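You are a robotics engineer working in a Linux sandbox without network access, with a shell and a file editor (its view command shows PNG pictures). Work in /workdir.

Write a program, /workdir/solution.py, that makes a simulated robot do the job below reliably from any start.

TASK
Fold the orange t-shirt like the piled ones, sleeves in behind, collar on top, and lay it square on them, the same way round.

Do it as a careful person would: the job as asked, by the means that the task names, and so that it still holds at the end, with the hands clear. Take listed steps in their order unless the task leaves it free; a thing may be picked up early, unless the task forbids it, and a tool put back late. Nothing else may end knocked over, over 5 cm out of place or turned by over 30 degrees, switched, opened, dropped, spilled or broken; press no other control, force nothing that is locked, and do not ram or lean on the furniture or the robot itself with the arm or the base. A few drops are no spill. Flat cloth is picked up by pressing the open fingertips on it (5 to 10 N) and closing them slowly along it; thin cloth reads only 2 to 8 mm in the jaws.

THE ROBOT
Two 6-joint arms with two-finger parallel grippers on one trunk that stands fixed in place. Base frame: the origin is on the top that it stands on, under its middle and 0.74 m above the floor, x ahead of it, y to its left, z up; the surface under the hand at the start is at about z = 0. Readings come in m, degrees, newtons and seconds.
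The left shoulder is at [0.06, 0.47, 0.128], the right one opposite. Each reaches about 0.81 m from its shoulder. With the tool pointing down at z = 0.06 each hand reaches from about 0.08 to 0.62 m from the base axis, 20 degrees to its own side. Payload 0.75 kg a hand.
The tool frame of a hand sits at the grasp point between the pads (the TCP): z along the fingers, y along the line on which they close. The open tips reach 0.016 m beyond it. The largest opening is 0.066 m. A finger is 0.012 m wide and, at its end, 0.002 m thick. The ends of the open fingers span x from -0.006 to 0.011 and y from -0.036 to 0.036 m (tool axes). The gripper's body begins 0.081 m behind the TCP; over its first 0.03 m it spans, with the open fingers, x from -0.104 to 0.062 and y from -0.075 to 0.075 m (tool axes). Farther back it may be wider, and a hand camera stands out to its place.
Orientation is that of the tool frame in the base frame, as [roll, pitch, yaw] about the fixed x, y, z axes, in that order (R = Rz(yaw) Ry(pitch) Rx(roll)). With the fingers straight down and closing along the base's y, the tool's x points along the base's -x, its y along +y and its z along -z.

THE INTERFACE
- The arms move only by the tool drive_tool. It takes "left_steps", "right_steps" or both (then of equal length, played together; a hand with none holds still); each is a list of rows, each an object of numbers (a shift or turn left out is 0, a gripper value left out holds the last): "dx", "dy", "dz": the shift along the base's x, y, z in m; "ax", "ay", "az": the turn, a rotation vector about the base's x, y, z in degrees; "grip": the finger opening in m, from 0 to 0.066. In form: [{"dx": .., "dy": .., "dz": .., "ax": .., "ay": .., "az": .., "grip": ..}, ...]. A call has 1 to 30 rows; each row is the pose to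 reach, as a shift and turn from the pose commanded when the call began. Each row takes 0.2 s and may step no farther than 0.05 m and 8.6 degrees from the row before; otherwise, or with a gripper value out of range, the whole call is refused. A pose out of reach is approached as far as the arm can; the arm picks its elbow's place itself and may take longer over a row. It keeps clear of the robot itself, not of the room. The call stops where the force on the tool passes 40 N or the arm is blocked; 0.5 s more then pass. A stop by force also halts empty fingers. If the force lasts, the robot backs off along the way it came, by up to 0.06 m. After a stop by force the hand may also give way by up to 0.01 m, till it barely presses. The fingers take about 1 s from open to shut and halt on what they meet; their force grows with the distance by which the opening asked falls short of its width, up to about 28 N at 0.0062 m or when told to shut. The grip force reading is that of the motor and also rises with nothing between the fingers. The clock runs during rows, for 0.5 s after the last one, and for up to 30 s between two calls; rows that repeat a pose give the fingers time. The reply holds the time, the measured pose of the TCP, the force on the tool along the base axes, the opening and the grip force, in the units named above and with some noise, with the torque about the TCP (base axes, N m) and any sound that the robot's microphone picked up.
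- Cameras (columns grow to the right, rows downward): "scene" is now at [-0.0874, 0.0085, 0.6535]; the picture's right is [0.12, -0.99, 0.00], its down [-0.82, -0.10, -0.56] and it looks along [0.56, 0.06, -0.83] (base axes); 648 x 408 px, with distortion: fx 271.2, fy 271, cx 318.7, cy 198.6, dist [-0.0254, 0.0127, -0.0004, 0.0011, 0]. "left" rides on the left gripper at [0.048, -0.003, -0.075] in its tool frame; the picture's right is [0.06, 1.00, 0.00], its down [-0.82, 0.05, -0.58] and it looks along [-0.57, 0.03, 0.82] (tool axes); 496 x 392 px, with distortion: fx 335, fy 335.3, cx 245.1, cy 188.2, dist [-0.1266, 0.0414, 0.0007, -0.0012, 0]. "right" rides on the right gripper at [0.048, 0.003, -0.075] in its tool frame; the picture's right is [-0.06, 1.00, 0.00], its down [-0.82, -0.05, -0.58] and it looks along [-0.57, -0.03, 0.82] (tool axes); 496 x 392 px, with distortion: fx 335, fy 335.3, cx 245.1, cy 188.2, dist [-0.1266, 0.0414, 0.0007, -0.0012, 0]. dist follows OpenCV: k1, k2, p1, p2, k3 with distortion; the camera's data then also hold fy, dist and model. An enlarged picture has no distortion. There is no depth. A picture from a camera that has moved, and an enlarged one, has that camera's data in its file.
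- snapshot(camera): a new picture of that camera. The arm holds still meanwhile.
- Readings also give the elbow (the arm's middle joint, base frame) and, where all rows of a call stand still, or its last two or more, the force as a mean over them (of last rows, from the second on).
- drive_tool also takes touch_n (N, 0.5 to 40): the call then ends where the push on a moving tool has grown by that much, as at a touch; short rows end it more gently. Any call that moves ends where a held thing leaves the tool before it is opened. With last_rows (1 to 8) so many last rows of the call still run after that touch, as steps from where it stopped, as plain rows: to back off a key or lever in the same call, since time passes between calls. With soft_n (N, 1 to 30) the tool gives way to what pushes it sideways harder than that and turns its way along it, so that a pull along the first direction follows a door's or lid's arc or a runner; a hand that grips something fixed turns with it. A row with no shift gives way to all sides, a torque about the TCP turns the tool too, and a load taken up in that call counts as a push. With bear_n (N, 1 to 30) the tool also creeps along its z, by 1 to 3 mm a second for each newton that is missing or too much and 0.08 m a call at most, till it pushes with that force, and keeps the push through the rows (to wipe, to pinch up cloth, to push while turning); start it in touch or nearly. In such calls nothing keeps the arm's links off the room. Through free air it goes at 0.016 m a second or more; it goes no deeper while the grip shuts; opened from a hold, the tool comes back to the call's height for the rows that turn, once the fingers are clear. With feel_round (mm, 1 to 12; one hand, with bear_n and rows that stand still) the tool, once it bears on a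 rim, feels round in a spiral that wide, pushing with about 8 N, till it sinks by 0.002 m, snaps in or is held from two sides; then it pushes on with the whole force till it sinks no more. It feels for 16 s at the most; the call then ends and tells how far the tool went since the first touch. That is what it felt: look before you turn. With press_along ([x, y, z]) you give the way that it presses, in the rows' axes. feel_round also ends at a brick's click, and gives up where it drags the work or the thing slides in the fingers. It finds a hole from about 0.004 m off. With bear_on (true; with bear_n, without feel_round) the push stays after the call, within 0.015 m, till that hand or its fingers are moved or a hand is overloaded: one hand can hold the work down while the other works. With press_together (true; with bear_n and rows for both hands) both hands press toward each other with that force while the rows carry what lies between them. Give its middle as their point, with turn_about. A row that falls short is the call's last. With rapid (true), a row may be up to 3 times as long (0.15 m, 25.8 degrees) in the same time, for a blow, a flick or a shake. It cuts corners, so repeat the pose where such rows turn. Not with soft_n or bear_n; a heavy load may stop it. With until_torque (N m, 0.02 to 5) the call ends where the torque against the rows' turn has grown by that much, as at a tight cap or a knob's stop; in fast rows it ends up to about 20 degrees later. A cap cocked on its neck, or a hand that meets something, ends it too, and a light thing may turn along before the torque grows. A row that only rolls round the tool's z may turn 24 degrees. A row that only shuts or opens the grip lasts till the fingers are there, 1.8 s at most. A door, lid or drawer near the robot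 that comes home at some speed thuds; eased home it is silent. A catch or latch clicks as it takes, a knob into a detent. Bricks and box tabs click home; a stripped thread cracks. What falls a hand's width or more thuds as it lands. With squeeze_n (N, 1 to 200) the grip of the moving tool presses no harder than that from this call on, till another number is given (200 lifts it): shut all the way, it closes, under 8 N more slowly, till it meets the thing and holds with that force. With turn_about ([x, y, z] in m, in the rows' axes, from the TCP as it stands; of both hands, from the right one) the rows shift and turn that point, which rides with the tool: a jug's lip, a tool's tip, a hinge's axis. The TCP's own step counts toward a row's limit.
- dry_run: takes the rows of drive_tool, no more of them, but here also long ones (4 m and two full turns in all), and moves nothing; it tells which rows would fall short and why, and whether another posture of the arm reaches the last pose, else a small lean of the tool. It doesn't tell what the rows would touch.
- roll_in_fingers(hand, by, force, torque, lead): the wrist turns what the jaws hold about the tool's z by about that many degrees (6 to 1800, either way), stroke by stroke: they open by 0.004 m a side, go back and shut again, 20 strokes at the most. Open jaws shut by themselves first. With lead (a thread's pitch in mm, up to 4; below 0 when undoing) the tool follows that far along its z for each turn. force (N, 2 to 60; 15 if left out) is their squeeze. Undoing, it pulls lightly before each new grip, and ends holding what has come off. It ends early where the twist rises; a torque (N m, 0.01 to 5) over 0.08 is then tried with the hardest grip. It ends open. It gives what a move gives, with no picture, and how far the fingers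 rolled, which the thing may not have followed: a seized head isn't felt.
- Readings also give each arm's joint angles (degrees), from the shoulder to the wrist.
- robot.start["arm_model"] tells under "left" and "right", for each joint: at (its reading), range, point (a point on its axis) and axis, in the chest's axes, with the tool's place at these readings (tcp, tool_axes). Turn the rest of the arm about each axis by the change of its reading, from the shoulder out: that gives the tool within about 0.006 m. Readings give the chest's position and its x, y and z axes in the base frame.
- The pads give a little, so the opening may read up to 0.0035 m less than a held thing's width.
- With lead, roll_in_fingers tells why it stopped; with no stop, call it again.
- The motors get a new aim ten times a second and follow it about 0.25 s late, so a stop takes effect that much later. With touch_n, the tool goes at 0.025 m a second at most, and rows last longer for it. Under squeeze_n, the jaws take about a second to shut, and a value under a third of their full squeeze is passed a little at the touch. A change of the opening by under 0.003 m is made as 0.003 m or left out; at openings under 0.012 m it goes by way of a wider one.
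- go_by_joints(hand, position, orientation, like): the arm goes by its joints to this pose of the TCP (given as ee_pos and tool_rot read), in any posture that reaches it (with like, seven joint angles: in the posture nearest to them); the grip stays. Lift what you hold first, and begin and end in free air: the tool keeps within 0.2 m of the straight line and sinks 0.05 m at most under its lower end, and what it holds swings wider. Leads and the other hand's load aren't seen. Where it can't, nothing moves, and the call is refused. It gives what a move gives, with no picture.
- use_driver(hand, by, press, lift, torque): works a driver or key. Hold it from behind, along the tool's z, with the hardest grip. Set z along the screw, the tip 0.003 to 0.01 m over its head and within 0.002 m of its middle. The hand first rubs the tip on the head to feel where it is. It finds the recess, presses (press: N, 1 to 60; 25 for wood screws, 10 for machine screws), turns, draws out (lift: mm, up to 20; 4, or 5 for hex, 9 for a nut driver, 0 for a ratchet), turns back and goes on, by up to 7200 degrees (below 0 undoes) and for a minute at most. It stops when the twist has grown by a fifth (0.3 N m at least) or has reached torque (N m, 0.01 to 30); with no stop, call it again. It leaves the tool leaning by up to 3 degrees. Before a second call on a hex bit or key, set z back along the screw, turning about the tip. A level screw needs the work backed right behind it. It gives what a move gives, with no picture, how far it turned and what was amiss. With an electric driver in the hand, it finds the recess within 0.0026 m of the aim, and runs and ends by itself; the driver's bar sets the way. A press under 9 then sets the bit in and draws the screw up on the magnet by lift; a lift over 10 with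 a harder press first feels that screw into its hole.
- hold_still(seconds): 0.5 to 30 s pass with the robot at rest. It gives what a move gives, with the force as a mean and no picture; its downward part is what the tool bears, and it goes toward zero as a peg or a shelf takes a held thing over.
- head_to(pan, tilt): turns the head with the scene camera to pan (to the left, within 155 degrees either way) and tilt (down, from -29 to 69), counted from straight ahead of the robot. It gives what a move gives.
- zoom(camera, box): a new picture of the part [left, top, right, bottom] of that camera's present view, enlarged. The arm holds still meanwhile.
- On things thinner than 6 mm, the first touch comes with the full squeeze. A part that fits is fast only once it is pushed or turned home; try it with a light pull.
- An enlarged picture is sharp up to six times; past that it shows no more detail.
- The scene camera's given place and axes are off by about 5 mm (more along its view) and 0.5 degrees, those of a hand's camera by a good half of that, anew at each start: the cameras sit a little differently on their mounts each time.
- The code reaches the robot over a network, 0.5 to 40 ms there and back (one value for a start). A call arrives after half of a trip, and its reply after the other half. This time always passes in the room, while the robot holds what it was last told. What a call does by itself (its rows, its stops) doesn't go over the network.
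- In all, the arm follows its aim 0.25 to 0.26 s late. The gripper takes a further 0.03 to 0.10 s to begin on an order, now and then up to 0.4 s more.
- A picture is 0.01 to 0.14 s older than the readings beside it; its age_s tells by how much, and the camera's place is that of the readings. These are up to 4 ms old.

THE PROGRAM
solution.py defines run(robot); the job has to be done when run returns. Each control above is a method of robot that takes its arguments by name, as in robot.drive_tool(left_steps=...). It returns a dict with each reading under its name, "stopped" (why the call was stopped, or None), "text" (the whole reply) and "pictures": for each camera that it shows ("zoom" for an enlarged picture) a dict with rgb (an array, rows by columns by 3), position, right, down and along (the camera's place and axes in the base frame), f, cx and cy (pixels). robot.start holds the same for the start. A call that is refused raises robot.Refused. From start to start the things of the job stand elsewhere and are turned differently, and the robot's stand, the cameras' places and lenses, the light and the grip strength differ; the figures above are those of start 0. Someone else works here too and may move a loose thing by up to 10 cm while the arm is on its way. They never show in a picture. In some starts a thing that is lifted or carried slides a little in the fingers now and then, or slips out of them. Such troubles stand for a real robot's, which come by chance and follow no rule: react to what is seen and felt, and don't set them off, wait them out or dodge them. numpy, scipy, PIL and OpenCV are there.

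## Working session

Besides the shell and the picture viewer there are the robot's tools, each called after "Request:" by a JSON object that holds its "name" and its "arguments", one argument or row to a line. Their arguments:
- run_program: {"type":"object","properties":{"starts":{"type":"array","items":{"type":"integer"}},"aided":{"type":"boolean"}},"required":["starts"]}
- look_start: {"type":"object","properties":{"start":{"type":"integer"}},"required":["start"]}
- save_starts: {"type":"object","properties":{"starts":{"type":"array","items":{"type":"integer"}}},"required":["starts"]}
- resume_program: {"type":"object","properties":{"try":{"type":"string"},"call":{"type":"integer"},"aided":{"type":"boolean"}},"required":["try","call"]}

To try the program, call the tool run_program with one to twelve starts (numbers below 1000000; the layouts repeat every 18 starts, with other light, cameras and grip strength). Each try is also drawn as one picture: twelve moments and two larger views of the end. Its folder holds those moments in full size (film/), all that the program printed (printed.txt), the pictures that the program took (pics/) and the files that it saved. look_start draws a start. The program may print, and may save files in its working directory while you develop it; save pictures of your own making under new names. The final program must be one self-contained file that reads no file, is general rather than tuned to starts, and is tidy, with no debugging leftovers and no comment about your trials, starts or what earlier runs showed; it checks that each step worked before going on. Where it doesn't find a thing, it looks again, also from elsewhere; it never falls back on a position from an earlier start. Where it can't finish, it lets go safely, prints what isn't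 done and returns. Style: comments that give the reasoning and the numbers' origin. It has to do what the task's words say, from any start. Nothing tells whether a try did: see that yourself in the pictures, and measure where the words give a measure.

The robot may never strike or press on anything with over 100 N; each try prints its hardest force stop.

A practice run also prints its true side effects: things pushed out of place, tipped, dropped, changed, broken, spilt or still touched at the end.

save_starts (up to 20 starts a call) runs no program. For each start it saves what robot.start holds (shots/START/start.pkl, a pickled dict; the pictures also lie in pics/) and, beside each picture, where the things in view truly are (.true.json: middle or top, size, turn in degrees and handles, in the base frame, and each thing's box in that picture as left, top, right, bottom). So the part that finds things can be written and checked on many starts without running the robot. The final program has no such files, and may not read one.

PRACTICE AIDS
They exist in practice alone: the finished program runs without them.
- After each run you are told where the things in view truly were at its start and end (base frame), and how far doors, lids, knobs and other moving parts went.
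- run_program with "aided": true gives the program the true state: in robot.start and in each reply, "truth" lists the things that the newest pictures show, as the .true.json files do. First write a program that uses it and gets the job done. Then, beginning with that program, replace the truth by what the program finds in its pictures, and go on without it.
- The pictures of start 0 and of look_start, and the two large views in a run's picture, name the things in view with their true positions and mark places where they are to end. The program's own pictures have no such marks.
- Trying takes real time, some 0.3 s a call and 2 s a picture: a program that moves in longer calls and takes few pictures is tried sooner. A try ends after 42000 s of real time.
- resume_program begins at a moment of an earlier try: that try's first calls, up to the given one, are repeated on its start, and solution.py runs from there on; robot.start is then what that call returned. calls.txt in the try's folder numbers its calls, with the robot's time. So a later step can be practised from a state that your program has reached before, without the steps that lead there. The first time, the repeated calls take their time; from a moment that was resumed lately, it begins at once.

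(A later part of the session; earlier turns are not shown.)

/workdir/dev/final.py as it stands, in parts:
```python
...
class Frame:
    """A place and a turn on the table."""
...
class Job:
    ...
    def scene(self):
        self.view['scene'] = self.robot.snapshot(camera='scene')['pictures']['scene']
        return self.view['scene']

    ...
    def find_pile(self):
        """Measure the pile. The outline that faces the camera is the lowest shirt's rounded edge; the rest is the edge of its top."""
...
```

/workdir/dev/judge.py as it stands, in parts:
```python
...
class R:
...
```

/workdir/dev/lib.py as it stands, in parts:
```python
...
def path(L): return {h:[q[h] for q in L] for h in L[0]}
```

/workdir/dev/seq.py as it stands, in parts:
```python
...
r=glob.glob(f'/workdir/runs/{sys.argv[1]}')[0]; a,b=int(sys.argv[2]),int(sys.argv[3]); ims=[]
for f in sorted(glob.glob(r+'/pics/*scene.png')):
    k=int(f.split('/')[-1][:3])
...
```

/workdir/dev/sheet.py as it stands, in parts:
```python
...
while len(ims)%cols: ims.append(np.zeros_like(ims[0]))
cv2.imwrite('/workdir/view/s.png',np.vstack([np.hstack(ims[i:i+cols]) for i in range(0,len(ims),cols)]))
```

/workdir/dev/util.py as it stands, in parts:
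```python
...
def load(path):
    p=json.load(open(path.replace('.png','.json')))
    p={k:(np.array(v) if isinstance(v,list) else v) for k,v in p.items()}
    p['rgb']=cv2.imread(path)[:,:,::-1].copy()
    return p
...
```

Request:
{"name": "run_program", "arguments": {
  "starts": [148,149,150,151,152,153,154,155,156,157,158,159]
}}

```text
start 148: the simulator could not run this start; take another

start 149: the program ran to its end; ended at 385 s after 274 calls; force stops 0; side effects: work pile was pushed out of place; picture: runs/033_start149/film.png
truly, at the start (base frame, m): work t-shirt middle [0.447, 0.18, 0.007], its own corners (two of the hem, then the upper outer ends) [[0.569, 0.375, 0.002], [0.472, -0.112, 0.002], [0.494, -0.162, 0.008], [0.562, 0.547, 0.018]], the middle of its top edge [0.395, 0.206, 0.01], 46% lying open; folded work t-shirt middle [0.366, -0.402, 0.029], turned -85.0 degrees; folded work t-shirt middle [0.383, -0.403, 0.009], turned -87.0 degrees
truly, at the end (base frame, m): work t-shirt middle [0.335, -0.558, 0.052], its own corners (two of the hem, then the upper outer ends) [[0.493, -0.558, 0.044], [0.428, -0.684, 0.05], [0.397, -0.639, 0.061], [0.439, -0.485, 0.048]], the middle of its top edge [0.51, -0.618, 0.041], 30% lying open; folded work t-shirt middle [0.349, -0.562, 0.029], turned -108.0 degrees; folded work t-shirt middle [0.362, -0.542, 0.009], turned -109.0 degrees
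Done: fold the shirt and lay it square on the pile.
Not done: leave the pile in its place; the pile cannot be made out.

start 150: the program ran to its end; ended at 299 s after 215 calls; force stops 0; side effects: none; picture: runs/033_start150/film.png
truly, at the start (base frame, m): work t-shirt middle [0.389, 0.047, 0.007], its own corners (two of the hem, then the upper outer ends) [[0.567, 0.191, 0.002], [0.317, -0.238, 0.002], [0.321, -0.292, 0.008], [0.618, 0.356, 0.018]], the middle of its top edge [0.348, 0.089, 0.01], 46% lying open
truly, at the end (base frame, m): work t-shirt middle [0.437, -0.584, 0.054], its own corners (two of the hem, then the upper outer ends) [[0.574, -0.557, 0.056], [0.575, -0.686, 0.048], [0.529, -0.641, 0.055], [0.519, -0.517, 0.054]], the middle of its top edge [0.618, -0.578, 0.041], 27% lying open; folded work t-shirt middle [0.453, -0.572, 0.029], turned -87.0 degrees; folded work t-shirt middle [0.465, -0.567, 0.009], turned -88.0 degrees
Done: fold the shirt and lay it square on the pile.
Done: leave the pile in its place.

start 151: the program ran to its end; ended at 309 s after 224 calls; force stops 0; side effects: none; picture: runs/033_start151/film.png
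truly, at the start (base frame, m): work t-shirt middle [0.364, -0.008, 0.007], its own corners (two of the hem, then the upper outer ends) [[0.552, 0.125, 0.002], [0.273, -0.287, 0.002], [0.274, -0.341, 0.008], [0.612, 0.286, 0.018]], the middle of its top edge [0.326, 0.037, 0.01], 46% lying open; folded work t-shirt middle [0.442, -0.627, 0.029], turned -70.0 degrees
truly, at the end (base frame, m): work t-shirt middle [0.447, -0.629, 0.051], its own corners (two of the hem, then the upper outer ends) [[0.583, -0.54, 0.044], [0.627, -0.7, 0.044], [0.555, -0.667, 0.054], [0.494, -0.515, 0.049]], the middle of its top edge [0.615, -0.571, 0.041], 29% lying open; folded work t-shirt middle [0.466, -0.632, 0.029], turned -77.0 degrees; folded work t-shirt middle [0.476, -0.623, 0.009], turned -78.0 degrees
Not done: fold the shirt and lay it square on the pile; its sides or its collar are more than 0.025 m off.
Done: leave the pile in its place.

start 152: the program ran to its end; ended at 299 s after 214 calls; force stops 0; side effects: none; picture: runs/033_start152/film.png
truly, at the start (base frame, m): work t-shirt middle [0.433, -0.028, 0.007], its own corners (two of the hem, then the upper outer ends) [[0.519, 0.186, 0.002], [0.509, -0.311, 0.002], [0.54, -0.356, 0.008], [0.482, 0.354, 0.018]], the middle of its top edge [0.377, -0.011, 0.01], 46% lying open
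truly, at the end (base frame, m): work t-shirt middle [0.395, -0.589, 0.052], its own corners (two of the hem, then the upper outer ends) [[0.525, -0.549, 0.057], [0.547, -0.667, 0.052], [0.48, -0.63, 0.045], [0.436, -0.547, 0.047]], the middle of its top edge [0.572, -0.584, 0.041], 28% lying open; folded work t-shirt middle [0.411, -0.588, 0.029], turned -88.0 degrees; folded work t-shirt middle [0.426, -0.58, 0.009], turned -88.0 degrees
Done: fold the shirt and lay it square on the pile.
Done: leave the pile in its place.

start 153: the program ran to its end; ended at 300 s after 218 calls; force stops 0; side effects: none; picture: runs/033_start153/film.png
truly, at the start (base frame, m): work t-shirt middle [0.416, 0.057, 0.007], its own corners (two of the hem, then the upper outer ends) [[0.519, 0.263, 0.002], [0.469, -0.231, 0.002], [0.495, -0.279, 0.008], [0.497, 0.433, 0.018]], the middle of its top edge [0.362, 0.079, 0.01], 46% lying open; folded work t-shirt middle [0.395, -0.56, 0.029], turned -80.0 degrees; folded work t-shirt middle [0.411, -0.557, 0.009], turned -82.0 degrees
truly, at the end (base frame, m): work t-shirt middle [0.395, -0.572, 0.053], its own corners (two of the hem, then the upper outer ends) [[0.546, -0.502, 0.045], [0.531, -0.653, 0.052], [0.466, -0.635, 0.045], [0.435, -0.492, 0.048]], the middle of its top edge [0.567, -0.56, 0.041], 28% lying open; folded work t-shirt middle [0.41, -0.572, 0.029], turned -85.0 degrees; folded work t-shirt middle [0.425, -0.562, 0.009], turned -87.0 degrees
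Done: fold the shirt and lay it square on the pile.
Done: leave the pile in its place.

start 154: the program ran to its end; ended at 298 s after 213 calls; force stops 0; side effects: none; picture: runs/033_start154/film.png
truly, at the start (base frame, m): work t-shirt middle [0.364, 0.006, 0.007], its own corners (two of the hem, then the upper outer ends) [[0.551, 0.14, 0.002], [0.276, -0.274, 0.002], [0.277, -0.329, 0.008], [0.61, 0.301, 0.018]], the middle of its top edge [0.325, 0.05, 0.01], 46% lying open
truly, at the end (base frame, m): work t-shirt middle [0.422, -0.584, 0.052], its own corners (two of the hem, then the upper outer ends) [[0.573, -0.534, 0.041], [0.555, -0.683, 0.046], [0.506, -0.642, 0.054], [0.506, -0.553, 0.044]], the middle of its top edge [0.601, -0.602, 0.041], 30% lying open; folded work t-shirt middle [0.438, -0.582, 0.029], turned -95.0 degrees; folded work t-shirt middle [0.454, -0.584, 0.009], turned -96.0 degrees
Done: fold the shirt and lay it square on the pile.
Done: leave the pile in its place.

start 155: the simulator could not run this start; take another

start 156: the program ran to its end; ended at 314 s after 220 calls; force stops 0; side effects: none; picture: runs/033_start156/film.png
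truly, at the start (base frame, m): work t-shirt middle [0.364, 0.026, 0.007], its own corners (two of the hem, then the upper outer ends) [[0.54, 0.175, 0.002], [0.299, -0.26, 0.002], [0.304, -0.314, 0.008], [0.586, 0.341, 0.018]], the middle of its top edge [0.322, 0.067, 0.01], 46% lying open
truly, at the end (base frame, m): work t-shirt middle [0.346, -0.598, 0.054], its own corners (two of the hem, then the upper outer ends) [[0.479, -0.606, 0.052], [0.44, -0.705, 0.047], [0.426, -0.685, 0.063], [0.444, -0.544, 0.05]], the middle of its top edge [0.534, -0.625, 0.041], 29% lying open; folded work t-shirt middle [0.358, -0.601, 0.029], turned -98.0 degrees; folded work t-shirt middle [0.375, -0.605, 0.009], turned -99.0 degrees
Done: fold the shirt and lay it square on the pile.
Done: leave the pile in its place.

start 157: the program ran to its end; ended at 339 s after 244 calls; force stops 0; side effects: none; picture: runs/033_start157/film.png
truly, at the start (base frame, m): work t-shirt middle [0.364, -0.03, 0.007], its own corners (two of the hem, then the upper outer ends) [[0.559, 0.093, 0.002], [0.259, -0.304, 0.002], [0.257, -0.358, 0.008], [0.627, 0.25, 0.018]], the middle of its top edge [0.328, 0.017, 0.01], 46% lying open
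truly, at the end (base frame, m): work t-shirt middle [0.372, -0.629, 0.053], its own corners (two of the hem, then the upper outer ends) [[0.502, -0.58, 0.056], [0.468, -0.728, 0.04], [0.449, -0.726, 0.055], [0.395, -0.529, 0.048]], the middle of its top edge [0.549, -0.615, 0.041], 30% lying open; folded work t-shirt middle [0.381, -0.637, 0.029], turned -89.0 degrees; folded work t-shirt middle [0.394, -0.631, 0.009], turned -90.0 degrees
Done: fold the shirt and lay it square on the pile.
Done: leave the pile in its place.

start 158: the program ran to its end; ended at 294 s after 212 calls; force stops 0; side effects: none; picture: runs/033_start158/film.png
truly, at the start (base frame, m): work t-shirt middle [0.371, -0.044, 0.007], its own corners (two of the hem, then the upper outer ends) [[0.493, 0.151, 0.002], [0.396, -0.337, 0.002], [0.418, -0.386, 0.008], [0.486, 0.323, 0.018]], the middle of its top edge [0.318, -0.018, 0.01], 45% lying open; folded work t-shirt middle [0.363, -0.674, 0.029], turned -109.0 degrees; folded work t-shirt middle [0.374, -0.676, 0.009], turned -111.0 degrees
truly, at the end (base frame, m): work t-shirt middle [0.35, -0.669, 0.052], its own corners (two of the hem, then the upper outer ends) [[0.524, -0.628, 0.041], [0.461, -0.777, 0.056], [0.415, -0.745, 0.054], [0.41, -0.602, 0.051]], the middle of its top edge [0.512, -0.732, 0.041], 29% lying open; folded work t-shirt middle [0.371, -0.677, 0.029], turned -105.0 degrees; folded work t-shirt middle [0.387, -0.675, 0.009], turned -106.0 degrees
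Done: fold the shirt and lay it square on the pile.
Done: leave the pile in its place.

start 159: the program ran to its end; ended at 278 s after 201 calls; force stops 0; side effects: none; picture: runs/033_start159/film.png
truly, at the start (base frame, m): work t-shirt middle [0.378, -0.024, 0.007], its own corners (two of the hem, then the upper outer ends) [[0.462, 0.191, 0.002], [0.457, -0.307, 0.002], [0.488, -0.352, 0.008], [0.423, 0.358, 0.018]], the middle of its top edge [0.321, -0.008, 0.01], 46% lying open; folded work t-shirt middle [0.391, -0.625, 0.029], turned -106.0 degrees
truly, at the end (base frame, m): work t-shirt middle [0.389, -0.633, 0.052], its own corners (two of the hem, then the upper outer ends) [[0.516, -0.669, 0.05], [0.509, -0.747, 0.045], [0.453, -0.746, 0.057], [0.485, -0.577, 0.053]], the middle of its top edge [0.568, -0.665, 0.041], 29% lying open; folded work t-shirt middle [0.405, -0.633, 0.029], turned -105.0 degrees; folded work t-shirt middle [0.418, -0.63, 0.009], turned -106.0 degrees
Done: fold the shirt and lay it square on the pile.
Done: leave the pile in its place.
```

```bash
cd /workdir; cat dev/tr025.txt | head -5; cat dev/truth.py; cat dev/judge.py; ls runs/033_start149 runs/033_start149/pics | head -30; ls runs/033_start148 runs/033_start155
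```

```text
136: [0.412, -0.58, 0.054], [[0.562, -0.504, 0.048], [0.511, -0.682, 0.054], [0.462, -0.607, 0.044], [0.511, -0.509, 0.062]], [0.599, -0.596, 0.041], 30% [0.429, -0.581, 0.029], -93.0
137: [0.433, -0.678, 0.053], [[0.588, -0.625, 0.051], [0.571, -0.779, 0.044], [0.52, -0.73, 0.053], [0.525, -0.615, 0.056]], [0.615, -0.688, 0.041], 29% [0.447, -0.678, 0.029], -95.0
138: [0.354, -0.603, 0.052], [[0.497, -0.57, 0.044], [0.476, -0.694, 0.05], [0.438, -0.66, 0.059], [0.383, -0.567, 0.047]], [0.544, -0.621, 0.041], 30% [0.368, -0.601, 0.029], -95.0
139: [0.385, -0.656, 0.051], [[0.522, -0.61, 0.047], [0.483, -0.777, 0.041], [0.508, -0.778, 0.044], [0.434, -0.625, 0.045]], [0.563, -0.628, 0.041], 31% [0.389, -0.66, 0.029], -91.0
140: [0.354, -0.674, 0.053], [[0.543, -0.637, 0.044], [0.438, -0.826, 0.052], [0.41, -0.754, 0.045], [0.472, -0.598, 0.049]], [0.521, -0.736, 0.041], 28% [0.372, -0.68, 0.029], -106.0
import sys,re,ast,numpy as np
sys.path.insert(0,'/workdir/dev'); import final as sol
# truth.py file: end truth (pasted from the tool's reply) in the top piled shirt's frame
for l in open(sys.argv[1]):
    n,rest=l.split(':',1); v=[float(x) for x in re.findall(r'-?\d+\.?\d*',rest)]
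    P=np.array(v[:18]).reshape(6,3); f=sol.Frame(v[19:21],v[22]+90)
    q=np.round(f.local(P),3); print(n,'middle',q[0],'neck',q[5],'hem',q[1],q[2],'cuffs',q[3],q[4],'z',P[1:5,2],'open',v[18])
import sys,glob,re
sys.path.insert(0,'/workdir/dev')
from util import *
import final as sol
# judge.py runno [starts]: laid shirt redrawn in the frame of the pile as measured before laying; tolerance lines
class R:
    def head_to(s,**k): pass
    def snapshot(s,camera): return {'pictures':{camera:s.pic}}
    def zoom(s,camera,box): return {'pictures':{'zoom':s.pic}}
def pile_of(r):
    fs=sorted(glob.glob(r+'/pics/*.png')); k=[i for i,f in enumerate(fs) if 'zoom' in f]
    if not k: return None
    names=[f.split('_')[-1][:-4] for f in fs]
    j=max(i for i in range(k[0]) if names[i:i+5]==['scene','scene','scene','left','right'])
    job=sol.Job.__new__(sol.Job); job.robot=R(); job.view={}; job.pile=sol.Frame((0.39,-0.16),11); job.pile_top=sol.PILE_TOP
    job.robot.pic=load(fs[j]); job.find_pile(); return job,fs,k,j
if __name__=='__main__':
  no=sys.argv[1]; ims=[]
  for r in sorted(glob.glob(f'/workdir/runs/{no}_*'),key=lambda r:int(re.findall(r'start(\d+)',r)[0])):
    n=re.findall(r'start(\d+)',r)[0]
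    if len(sys.argv)>2 and n not in sys.argv[2].split(','): continue
    got=pile_of(r)
    if not got: continue
    job,fs,k,j=got; pile=job.top_shirt; out=[]
    for i in k:
        job.robot.pic=load(fs[i]); l,rr,c=job.on_pile(pile); out.append(str(np.round([np.nan if l is None else l,np.nan if rr is None else rr,*((np.nan,np.nan) if c is None else c)],3)))
    print(n,np.round(pile.origin,3),round(pile.angle,1),*out)
    cam=load(fs[k[-1]]); res=0.00095
    X,Y=np.meshgrid(np.arange(0.22,-0.24,-res),np.arange(0.2,-0.2,-res),indexing='ij')
    uv=np.nan_to_num(project(cam,np.dstack([pile.world(np.stack([X,Y],-1)),np.full_like(X,0.058)])),nan=-10).astype(np.float32)
    im=cv2.remap(cam['rgb'],uv[...,0],uv[...,1],cv2.INTER_CUBIC)[:,:,::-1].copy()
    o=np.array([((0.2-y)/res,(0.22-x)/res) for x,y in sol.PILED]).astype(np.int32); cv2.polylines(im,[o],True,(255,0,0),1)
    for y in(-0.168,0,0.168): im[::5,int((0.2-y)/res)]=(0,255,255)
    cv2.putText(im,n,(5,20),0,0.7,(255,0,0),2); ims.append(im)
  while len(ims)%4: ims.append(np.zeros_like(ims[0]))
  cv2.imwrite('/workdir/view/t.png',np.vstack([np.hstack(ims[i:i+4]) for i in range(0,len(ims),4)]))
runs/033_start149:
calls.txt
film
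film.png
pics
printed.txt
solution.py

runs/033_start149/pics:
000_left.json
000_left.png
000_right.json
000_right.png
000_scene.json
000_scene.png
003_scene.json
003_scene.png
005_scene.json
005_scene.png
007_scene.json
007_scene.png
014_scene.json
014_scene.png
016_scene.json
016_scene.png
018_scene.json
018_scene.png
027_scene.json
027_scene.png
029_scene.json
runs/033_start148:
pics
printed.txt
solution.py

runs/033_start155:
pics
printed.txt
solution.py
```

View /workdir/runs/033_start149/film.png

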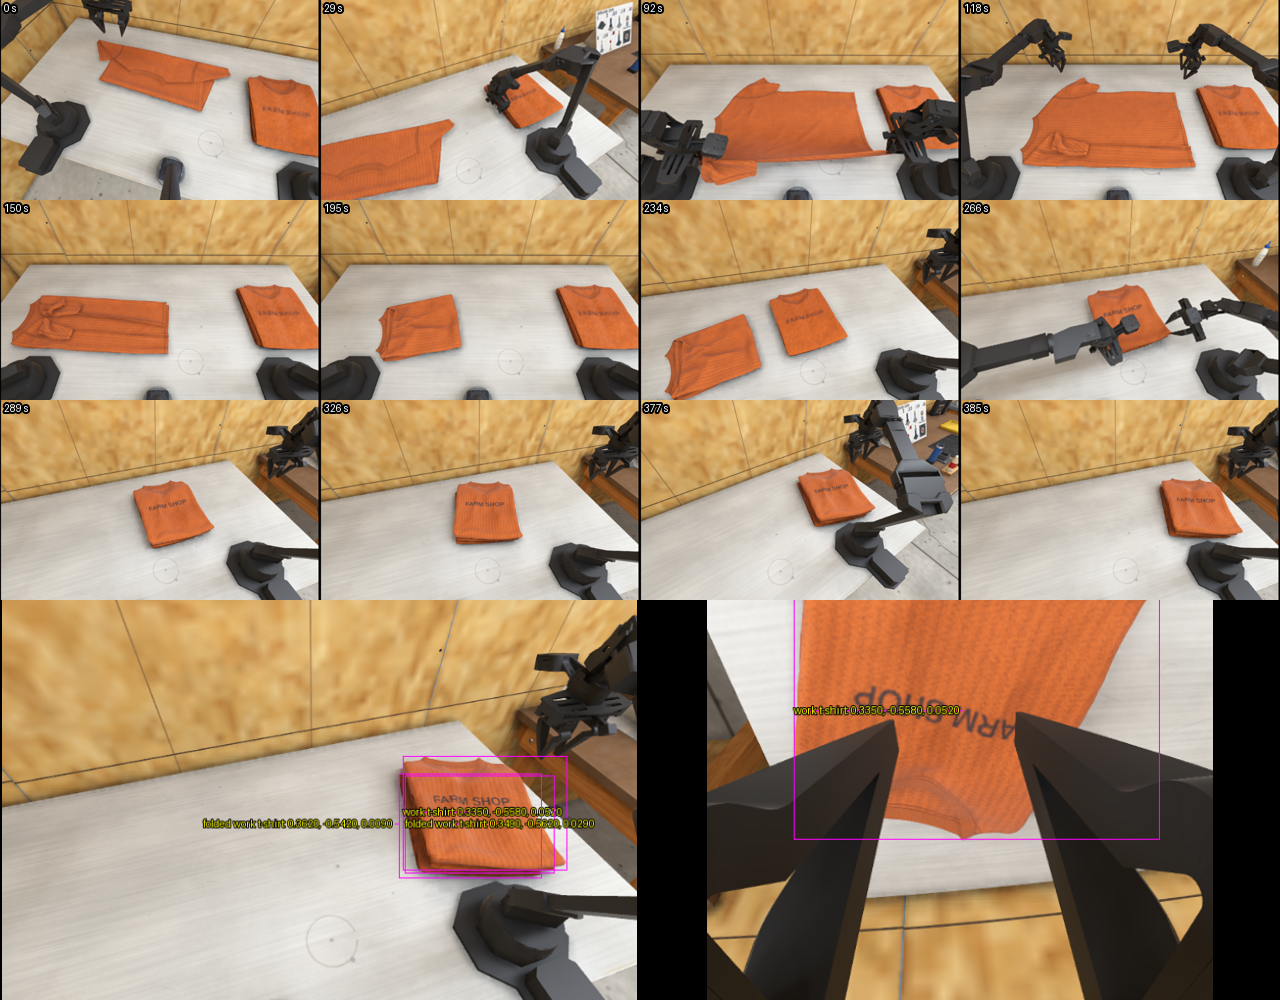

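```bash
cd /workdir; cat > dev/tr033.txt <<'E'
149: [0.335, -0.558, 0.052], [[0.493, -0.558, 0.044], [0.428, -0.684, 0.05], [0.397, -0.639, 0.061], [0.439, -0.485, 0.048]], [0.51, -0.618, 0.041], 30% [0.349, -0.562, 0.029], -108.0
150: [0.437, -0.584, 0.054], [[0.574, -0.557, 0.056], [0.575, -0.686, 0.048], [0.529, -0.641, 0.055], [0.519, -0.517, 0.054]], [0.618, -0.578, 0.041], 27% [0.453, -0.572, 0.029], -87.0
151: [0.447, -0.629, 0.051], [[0.583, -0.54, 0.044], [0.627, -0.7, 0.044], [0.555, -0.667, 0.054], [0.494, -0.515, 0.049]], [0.615, -0.571, 0.041], 29% [0.466, -0.632, 0.029], -77.0
152: [0.395, -0.589, 0.052], [[0.525, -0.549, 0.057], [0.547, -0.667, 0.052], [0.48, -0.63, 0.045], [0.436, -0.547, 0.047]], [0.572, -0.584, 0.041], 28% [0.411, -0.588, 0.029], -88.0
153: [0.395, -0.572, 0.053], [[0.546, -0.502, 0.045], [0.531, -0.653, 0.052], [0.466, -0.635, 0.045], [0.435, -0.492, 0.048]], [0.567, -0.56, 0.041], 28% [0.41, -0.572, 0.029], -85.0
154: [0.422, -0.584, 0.052], [[0.573, -0.534, 0.041], [0.555, -0.683, 0.046], [0.506, -0.642, 0.054], [0.506, -0.553, 0.044]], [0.601, -0.602, 0.041], 30% [0.438, -0.582, 0.029], -95.0
156: [0.346, -0.598, 0.054], [[0.479, -0.606, 0.052], [0.44, -0.705, 0.047], [0.426, -0.685, 0.063], [0.444, -0.544, 0.05]], [0.534, -0.625, 0.041], 29% [0.358, -0.601, 0.029], -98.0
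157: [0.372, -0.629, 0.053], [[0.502, -0.58, 0.056], [0.468, -0.728, 0.04], [0.449, -0.726, 0.055], [0.395, -0.529, 0.048]], [0.549, -0.615, 0.041], 30% [0.381, -0.637, 0.029], -89.0
158: [0.35, -0.669, 0.052], [[0.524, -0.628, 0.041], [0.461, -0.777, 0.056], [0.415, -0.745, 0.054], [0.41, -0.602, 0.051]], [0.512, -0.732, 0.041], 29% [0.371, -0.677, 0.029], -105.0
159: [0.389, -0.633, 0.052], [[0.516, -0.669, 0.05], [0.509, -0.747, 0.045], [0.453, -0.746, 0.057], [0.485, -0.577, 0.053]], [0.568, -0.665, 0.041], 29% [0.405, -0.633, 0.029], -105.0
E
python dev/truth.py dev/tr033.txt; mkdir -p /tmp/notrun; ls runs/033_start148/pics | wc -l; ls runs/033_start155/pics | wc -l;  cat runs/033_start148/printed.txt runs/033_start155/printed.txt; timeout 500 python dev/judge.py 033 149,150,151,152,153,154,156,157,158,159
```

```text
149 middle [-0.015 -0.001] neck [ 0.17  -0.004] hem [0.136 0.048] [ 0.113 -0.092] cuffs [ 0.069 -0.058] [0.062 0.101] z [0.044 0.05  0.061 0.048] open 30.0
150 middle [-0.017 -0.011] neck [ 0.164 -0.015] hem [0.122 0.009] [ 0.116 -0.12 ] cuffs [ 0.072 -0.073] [0.069 0.051] z [0.056 0.048 0.055 0.054] open 27.0
151 middle [-0.018  0.007] neck [0.159 0.026] hem [0.135 0.063] [ 0.142 -0.102] cuffs [ 0.079 -0.054] [0.054 0.108] z [0.044 0.044 0.054 0.049] open 29.0
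152 middle [-0.016 -0.   ] neck [ 0.161 -0.002] hem [0.115 0.035] [ 0.133 -0.084] cuffs [ 0.067 -0.044] [0.026 0.04 ] z [0.057 0.052 0.045 0.047] open 28.0
153 middle [-0.015  0.001] neck [ 0.157 -0.002] hem [0.142 0.058] [ 0.113 -0.091] cuffs [ 0.05  -0.068] [0.032 0.078] z [0.045 0.052 0.045 0.048] open 28.0
154 middle [-0.016 -0.003] neck [ 0.164 -0.006] hem [0.13 0.06] [ 0.125 -0.09 ] cuffs [ 0.073 -0.054] [0.065 0.035] z [0.041 0.046 0.054 0.044] open 30.0
156 middle [-0.012  0.001] neck [0.178 0.001] hem [0.121 0.012] [ 0.096 -0.092] cuffs [ 0.079 -0.074] [0.077 0.068] z [0.052 0.047 0.063 0.05 ] open 29.0
157 middle [-0.009  0.008] neck [0.168 0.019] hem [0.122 0.055] [ 0.085 -0.093] cuffs [ 0.066 -0.09 ] [0.016 0.108] z [0.056 0.04  0.055 0.048] open 30.0
158 middle [-0.022  0.002] neck [ 0.15  -0.017] hem [0.135 0.087] [ 0.113 -0.073] cuffs [ 0.06  -0.054] [0.018 0.083] z [0.041 0.056 0.054 0.051] open 29.0
159 middle [-0.015 -0.004] neck [0.166 0.011] hem [ 0.117 -0.006] [ 0.13  -0.083] cuffs [ 0.076 -0.097] [0.063 0.075] z [0.05  0.045 0.057 0.053] open 29.0
34
50
149 [ 0.401 -0.149] 6.5 [ 0.141 -0.152  0.168 -0.002] [ 0.142 -0.151  0.169 -0.002]
150 [ 0.394 -0.162] 6.4 [ 0.14  -0.154  0.163 -0.022] [ 0.14  -0.155  0.162 -0.022]
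151 [ 0.379 -0.166] 8.4 [ 0.148 -0.142  0.166  0.022] [ 0.153 -0.142  0.157  0.034]
152 [ 0.38  -0.164] 6.9 [ 0.138 -0.15   0.164 -0.006] [ 0.139 -0.148  0.162 -0.002]
153 [ 0.365 -0.152] 3.8 [ 0.144 -0.145  0.159  0.002] [ 0.147 -0.146  0.157  0.006]
154 [ 0.413 -0.154] 13.6 [ 0.146 -0.148  0.166 -0.002] [ 0.146 -0.151  0.163 -0.002]
156 [ 0.39  -0.145] 5.6 [ 0.139 -0.141  0.169  0.006] [ 0.138 -0.141  0.169  0.006]
157 [ 0.37  -0.141] 4.5 [ 0.155 -0.154  0.173  0.022] [ 0.155 -0.154  0.168  0.018]
158 [ 0.381 -0.164] 7.0 [ 0.138 -0.152  0.157 -0.018] [ 0.139 -0.152  0.155 -0.018]
159 [ 0.383 -0.171] 8.7 [ 0.138 -0.146  0.167  0.01 ] [ 0.143 -0.144  0.164  0.014]
```

```bash
cd /workdir; cut -c1-170 runs/033_start149/calls.txt | tail -85; ls runs/033_start149/pics/*.png | tail -40 | xargs -n1 basename | tr '\n' ' '
```

```text
190 261.5 s snapshot
191 262.7 s drive_tool
192 262.7 s zoom
193 263.8 s drive_tool
194 264.7 s drive_tool
195 265.7 s drive_tool
196 269.5 s drive_tool
197 269.6 s zoom
198 270.7 s head_to
199 270.8 s snapshot
200 274.5 s drive_tool
201 274.6 s snapshot
202 276.0 s drive_tool
203 277.6 s drive_tool
204 278.7 s drive_tool
205 279.7 s drive_tool
206 281.0 s drive_tool
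207 282.4 s drive_tool
208 283.3 s drive_tool
209 284.7 s drive_tool
210 288.2 s drive_tool
211 289.3 s head_to
212 289.4 s snapshot
213 293.0 s drive_tool
214 293.1 s snapshot
215 294.5 s drive_tool
216 296.0 s drive_tool
217 297.2 s drive_tool
218 298.3 s drive_tool
219 301.3 s drive_tool
220 302.6 s drive_tool
221 305.6 s drive_tool
222 306.7 s head_to
223 306.7 s snapshot
224 310.9 s drive_tool
225 311.0 s snapshot
226 312.7 s drive_tool
227 314.2 s drive_tool
228 315.4 s drive_tool
229 316.3 s drive_tool
230 317.3 s drive_tool
231 318.2 s drive_tool
232 319.5 s drive_tool
233 320.8 s drive_tool
234 324.4 s drive_tool
235 325.5 s head_to
236 325.5 s snapshot
237 329.8 s drive_tool
238 329.8 s snapshot
239 331.2 s drive_tool
240 332.8 s drive_tool
241 333.9 s drive_tool
242 334.9 s drive_tool
243 335.8 s drive_tool
244 337.0 s drive_tool
245 338.3 s drive_tool
246 342.1 s drive_tool
247 343.1 s head_to
248 343.2 s snapshot
249 347.3 s drive_tool
250 347.4 s snapshot
251 348.9 s drive_tool
252 350.4 s drive_tool
253 354.4 s drive_tool
254 355.7 s drive_tool
255 359.3 s drive_tool
256 360.5 s head_to
257 360.5 s snapshot
258 364.9 s drive_tool
259 364.9 s snapshot
260 366.5 s drive_tool
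261 368.2 s drive_tool
262 369.3 s drive_tool
263 371.5 s drive_tool
264 372.8 s drive_tool
265 376.4 s drive_tool
266 377.4 s head_to
267 377.5 s snapshot
268 379.0 s head_to
269 379.1 s snapshot
270 380.9 s head_to
271 380.9 s snapshot
272 382.3 s drive_tool
273 383.4 s drive_tool
274 384.7 s drive_tool
133_left.png 134_right.png 142_scene.png 144_left.png 145_right.png 153_scene.png 155_scene.png 164_scene.png 166_scene.png 168_scene.png 177_scene.png 179_scene.png 189_scene.png 191_scene.png 193_scene.png 195_scene.png 196_left.png 197_right.png 199_left.png 200_right.png 207_scene.png 210_left.png 211_right.png 213_zoom.png 219_zoom.png 221_scene.png 223_scene.png 235_scene.png 237_scene.png 246_scene.png 248_scene.png 259_scene.png 261_scene.png 271_scene.png 273_scene.png 280_scene.png 282_scene.png 290_scene.png 292_scene.png 294_scene.png 
```

View /workdir/view/t.png

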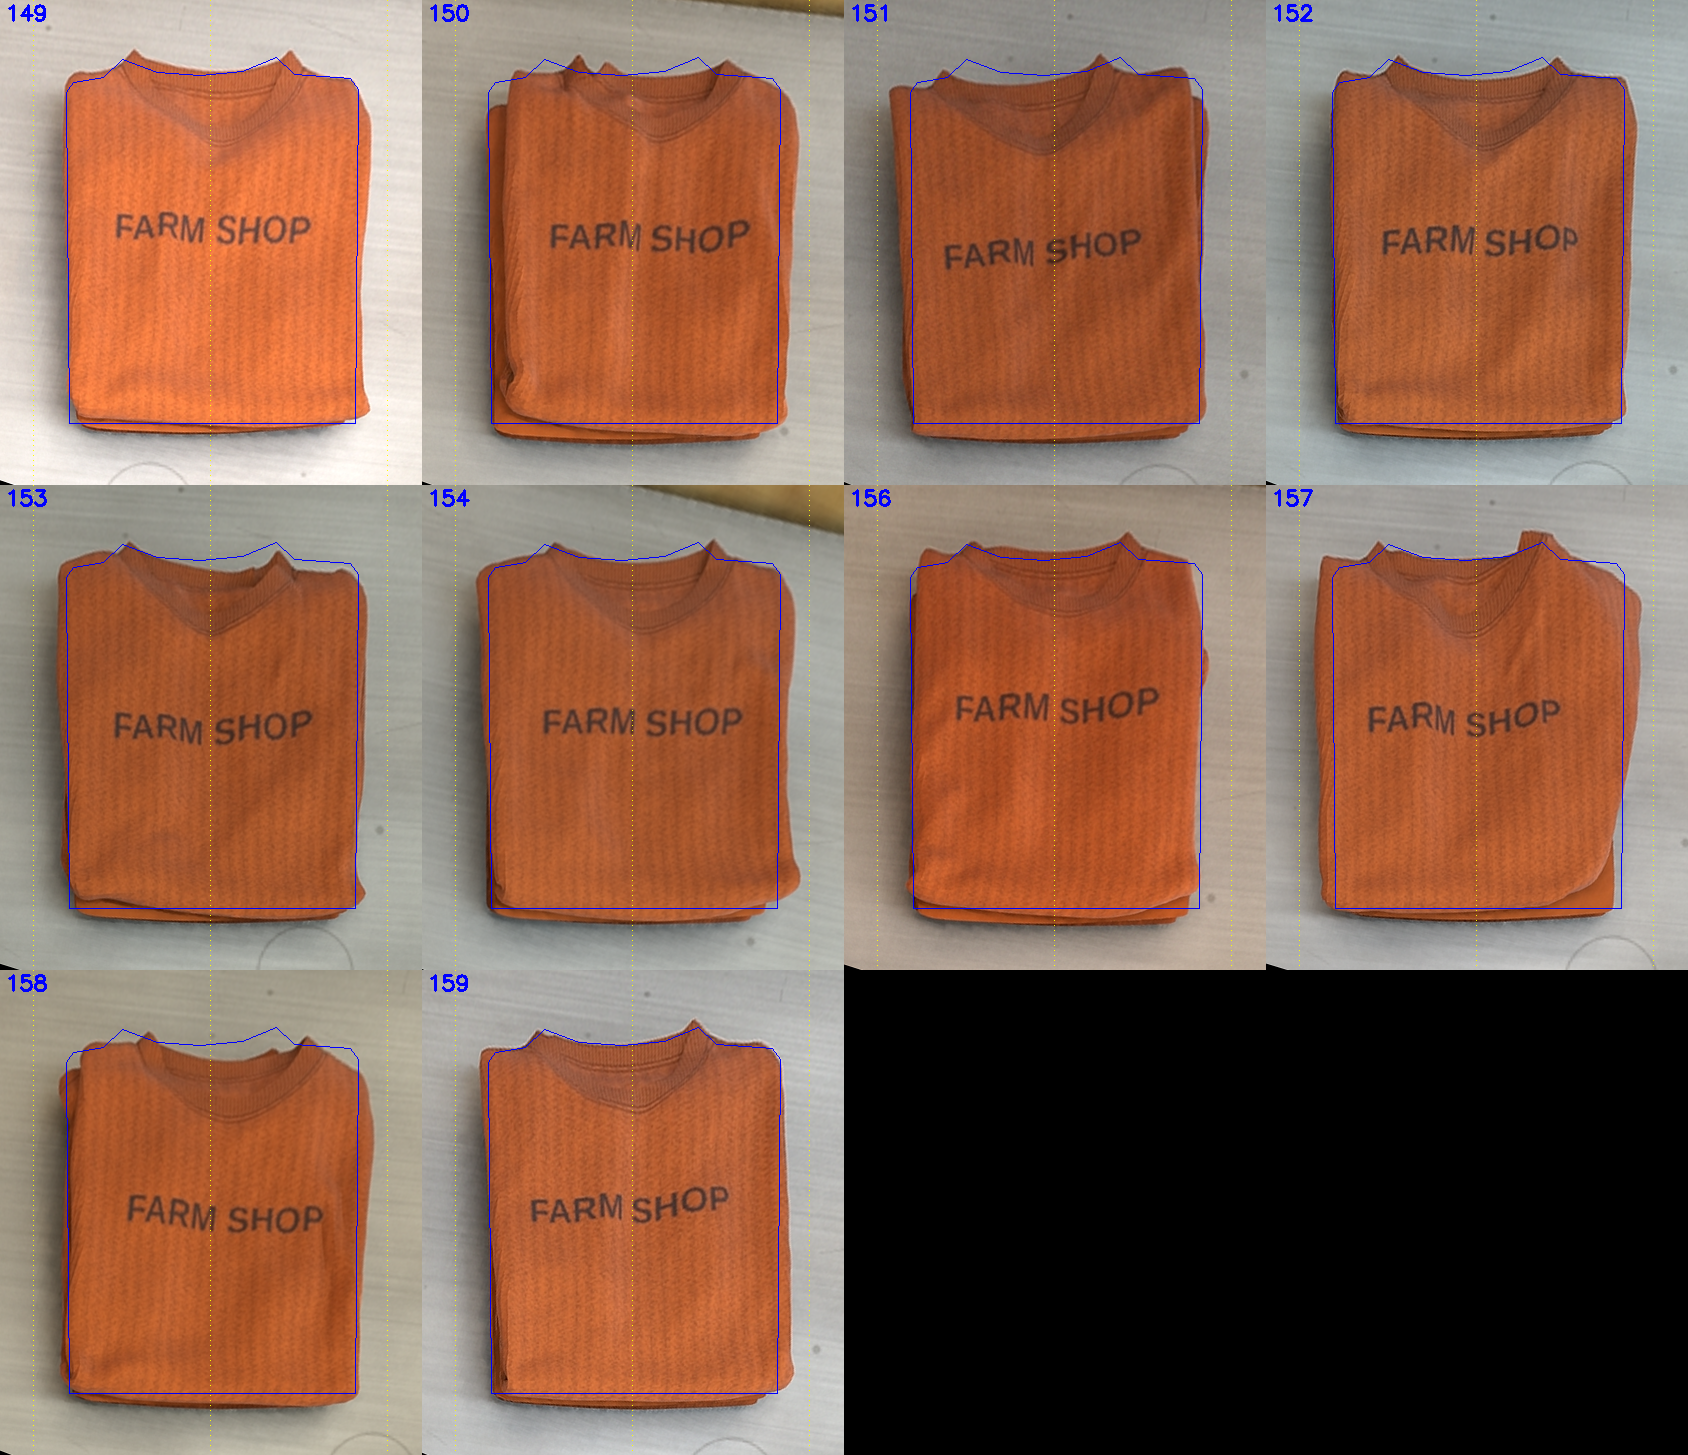

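```bash
cd /workdir; cat dev/util.py | head -40; cat > dev/rs.py <<'E'
import sys,glob,re
sys.path.insert(0,'/workdir/dev')
from util import *
import final as sol
# rs.py rundir first: the scene pictures from picture number first on
r=sys.argv[1]; fs=[f for f in sorted(glob.glob(r+'/pics/*scene.png')) if int(f.split('/')[-1][:3])>=int(sys.argv[2])]
ims=[]
for f in fs:
    im=cv2.imread(f); cv2.putText(im,f.split('/')[-1][:3],(5,25),0,0.8,(255,0,0),2); ims.append(cv2.resize(im,None,fx=0.66,fy=0.66,interpolation=cv2.INTER_AREA))
while len(ims)%4: ims.append(np.zeros_like(ims[0]))
cv2.imwrite('/workdir/view/s.png',np.vstack([np.hstack(ims[i:i+4]) for i in range(0,len(ims),4)]))
E
python dev/rs.py runs/033_start149 220
```

```text
import cv2,numpy as np,json,pickle
def load(path):
    p=json.load(open(path.replace('.png','.json')))
    p={k:(np.array(v) if isinstance(v,list) else v) for k,v in p.items()}
    p['rgb']=cv2.imread(path)[:,:,::-1].copy()
    return p
def project(p,P):
    d=np.asarray(P,float)-p['position']
    z=d@p['along']; z=np.where(z>1e-3,z,np.nan)
    x=d@p['right']/z; y=d@p['down']/z
    if 'dist' in p:
        k1,k2,p1,p2,k3=p['dist']; r=x*x+y*y; s=1+k1*r+k2*r*r+k3*r**3
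        x,y=x*s+2*p1*x*y+p2*(r+2*x*x), y*s+p1*(r+2*y*y)+2*p2*x*y
    return np.stack([p['f']*x+p['cx'],p.get('fy',p['f'])*y+p['cy']],-1)
def top(p,z=0,x=(-0.2,0.9),y=(-1.0,0.8),res=0.0015,grid=True):
    xs=np.arange(x[1],x[0],-res); ys=np.arange(y[1],y[0],-res)
    X,Y=np.meshgrid(xs,ys,indexing='ij')
    uv=np.nan_to_num(project(p,np.stack([X,Y,np.full_like(X,z)],-1)),nan=-10).astype(np.float32)
    im=cv2.remap(p['rgb'],uv[...,0],uv[...,1],cv2.INTER_CUBIC)[:,:,::-1].copy()
    if grid:
        o=im.copy()
        for gx in np.arange(np.ceil(x[0]*10)/10,x[1],0.1):
            r=int(round((x[1]-gx)/res)); cv2.line(o,(0,r),(im.shape[1],r),(255,0,0),1); cv2.putText(im,f'{gx:.1f}',(2,r-2),0,0.4,(255,0,0),1); cv2.putText(o,f'{gx:.1f}',(2,r-2),0,0.4,(255,0,0),1)
        for gy in np.arange(np.ceil(y[0]*10)/10,y[1],0.1):
            c=int(round((y[1]-gy)/res)); cv2.line(o,(c,0),(c,im.shape[0]),(255,0,0),1); cv2.putText(im,f'{gy:.1f}',(c+2,12),0,0.4,(255,0,0),1); cv2.putText(o,f'{gy:.1f}',(c+2,12),0,0.4,(255,0,0),1)
        im=cv2.addWeighted(im,0.75,o,0.25,0)
    return im
```

View /workdir/view/s.png

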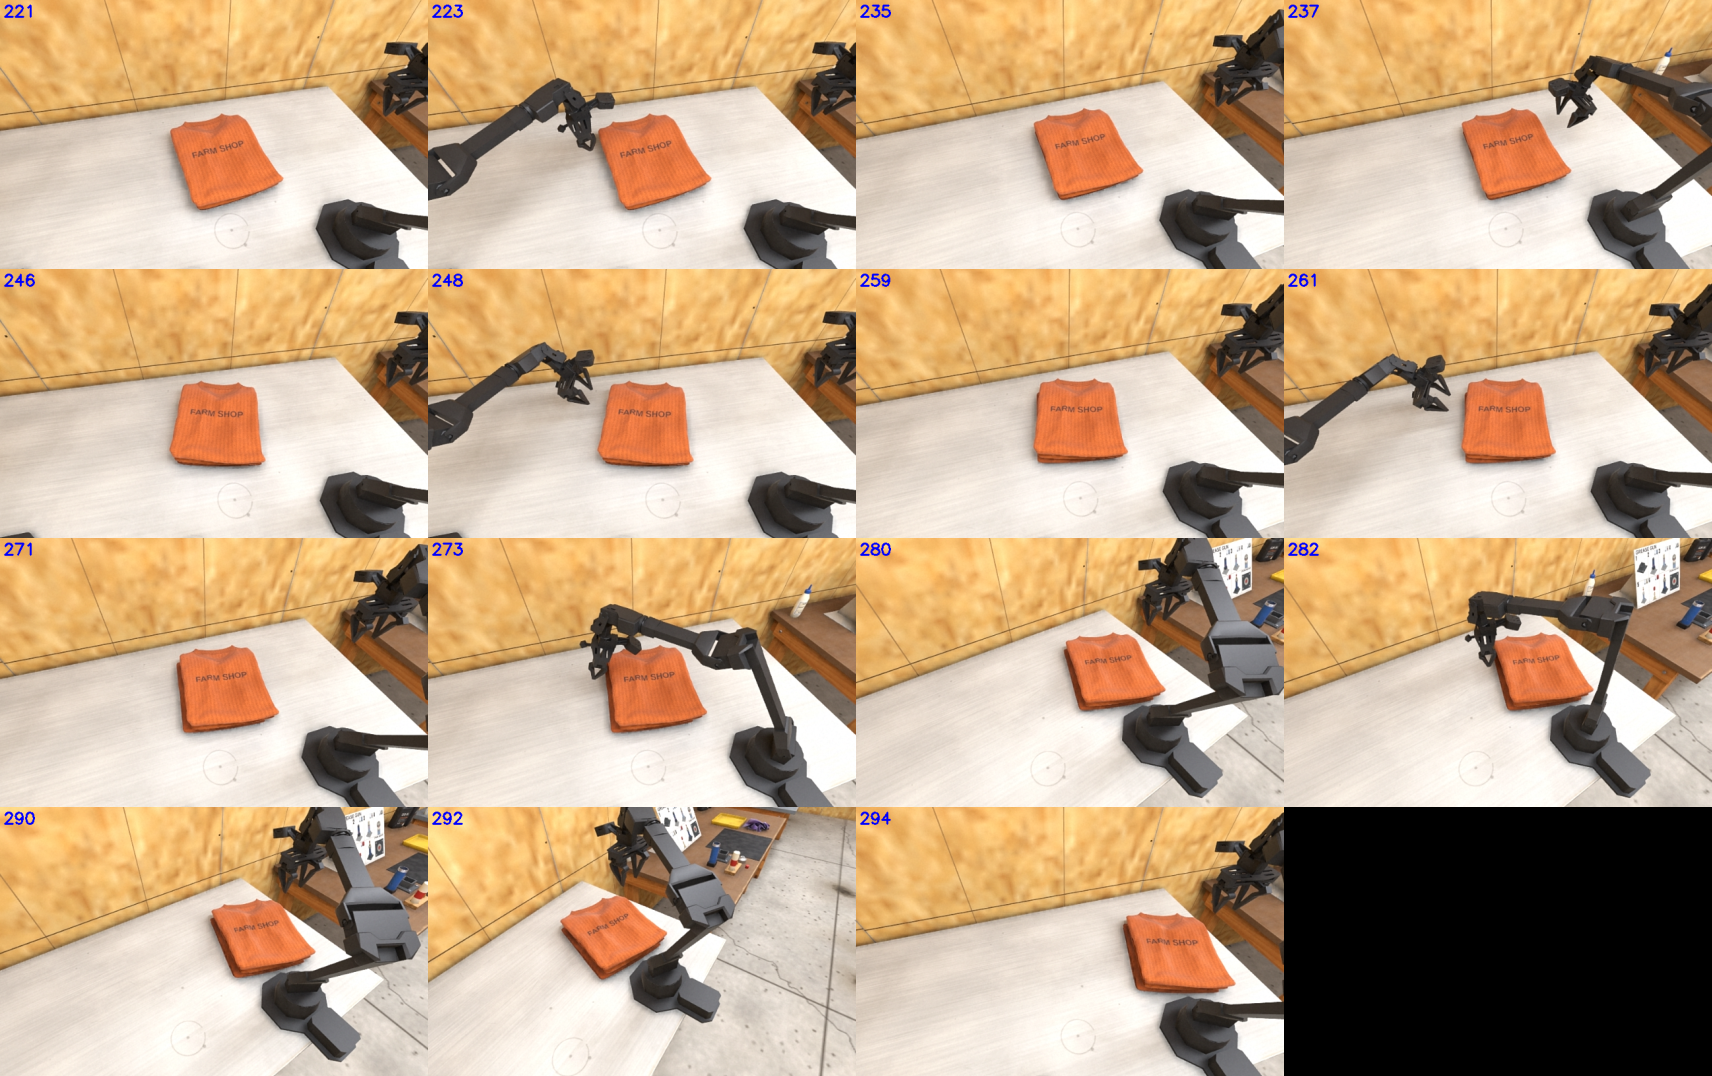

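```bash
cd /workdir; cat > dev/rp.py <<'E'
import sys,glob,re
sys.path.insert(0,'/workdir/dev')
from util import *
import final as sol
from judge import R
r=sys.argv[1]
job=sol.Job.__new__(sol.Job); job.robot=R(); job.view={}; job.pile=None; job.pile_top=sol.PILE_TOP
for n in sys.argv[2].split(','):
    if n=='full': job.pile_top=sol.PILE_FULL; continue
    if ':' in n:
        n,x,y,a=n.split(':'); job.pile=sol.Frame((float(x),float(y)),float(a))
    job.robot.pic=load(f'{r}/pics/{int(n):03d}_scene.png')
    try:
        p=job.find_pile(); t=job.top_shirt; print(n,np.round(p.origin,3),round(p.angle,1),'top',np.round(t.origin,3),round(t.angle,1))
    except Exception as e: print(n,e)
E
ls runs/033_start149/pics/*.png | head -22 | xargs -n1 basename | tr '\n' ' '; echo; python dev/rp.py runs/033_start149 3,16,27,29,full,221:0.4:-0.15:6,235,246,259,271,280,290,292,294; cat > dev/rs2.py <<'E'
import sys,glob,re
sys.path.insert(0,'/workdir/dev')
from util import *
r=sys.argv[1]; ims=[]
for n in sys.argv[2].split(','):
    f=glob.glob(f'{r}/pics/{int(n):03d}_*.png')[0]
    im=cv2.imread(f); im=cv2.resize(im,(648,408)); cv2.putText(im,f.split('/')[-1][:-4],(5,25),0,0.8,(255,0,0),2); ims.append(im)
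c=int(sys.argv[3]) if len(sys.argv)>3 else 3
while len(ims)%c: ims.append(np.zeros_like(ims[0]))
cv2.imwrite('/workdir/view/s.png',np.vstack([np.hstack(ims[i:i+c]) for i in range(0,len(ims),c)]))
E
python dev/rs2.py runs/033_start149 3,5,7,14,16,18,27,29
```

```text
000_left.png 000_right.png 000_scene.png 003_scene.png 005_scene.png 007_scene.png 014_scene.png 016_scene.png 018_scene.png 027_scene.png 029_scene.png 031_scene.png 032_left.png 034_left.png 043_right.png 045_right.png 057_left.png 059_left.png 062_left.png 076_scene.png 083_scene.png 085_scene.png 
3 [ 0.372 -0.403] 4.0 top [ 0.361 -0.396] 4.5
16 [ 0.372 -0.403] 4.1 top [ 0.362 -0.395] 4.5
27 [ 0.375 -0.544] -1.5 top [ 0.364 -0.54 ] -0.8
29 [ 0.376 -0.541] -2.0 top [ 0.364 -0.536] -0.9
221 [ 0.414 -0.148] 7.8 top [ 0.408 -0.155] 5.4
235 [ 0.425 -0.229] 1.9 top [ 0.418 -0.235] -1.0
246 [ 0.44  -0.134] -11.7 top [ 0.431 -0.134] -14.9
259 [ 0.435 -0.204] -12.6 top [ 0.431 -0.204] -16.5
271 [ 0.434 -0.222] -6.8 top [ 0.428 -0.228] -11.2
280 [ 0.373 -0.504] -21.0 top [ 0.361 -0.518] -23.1
290 the pile cannot be made out
292 the pile cannot be made out
294 the pile cannot be made out
```

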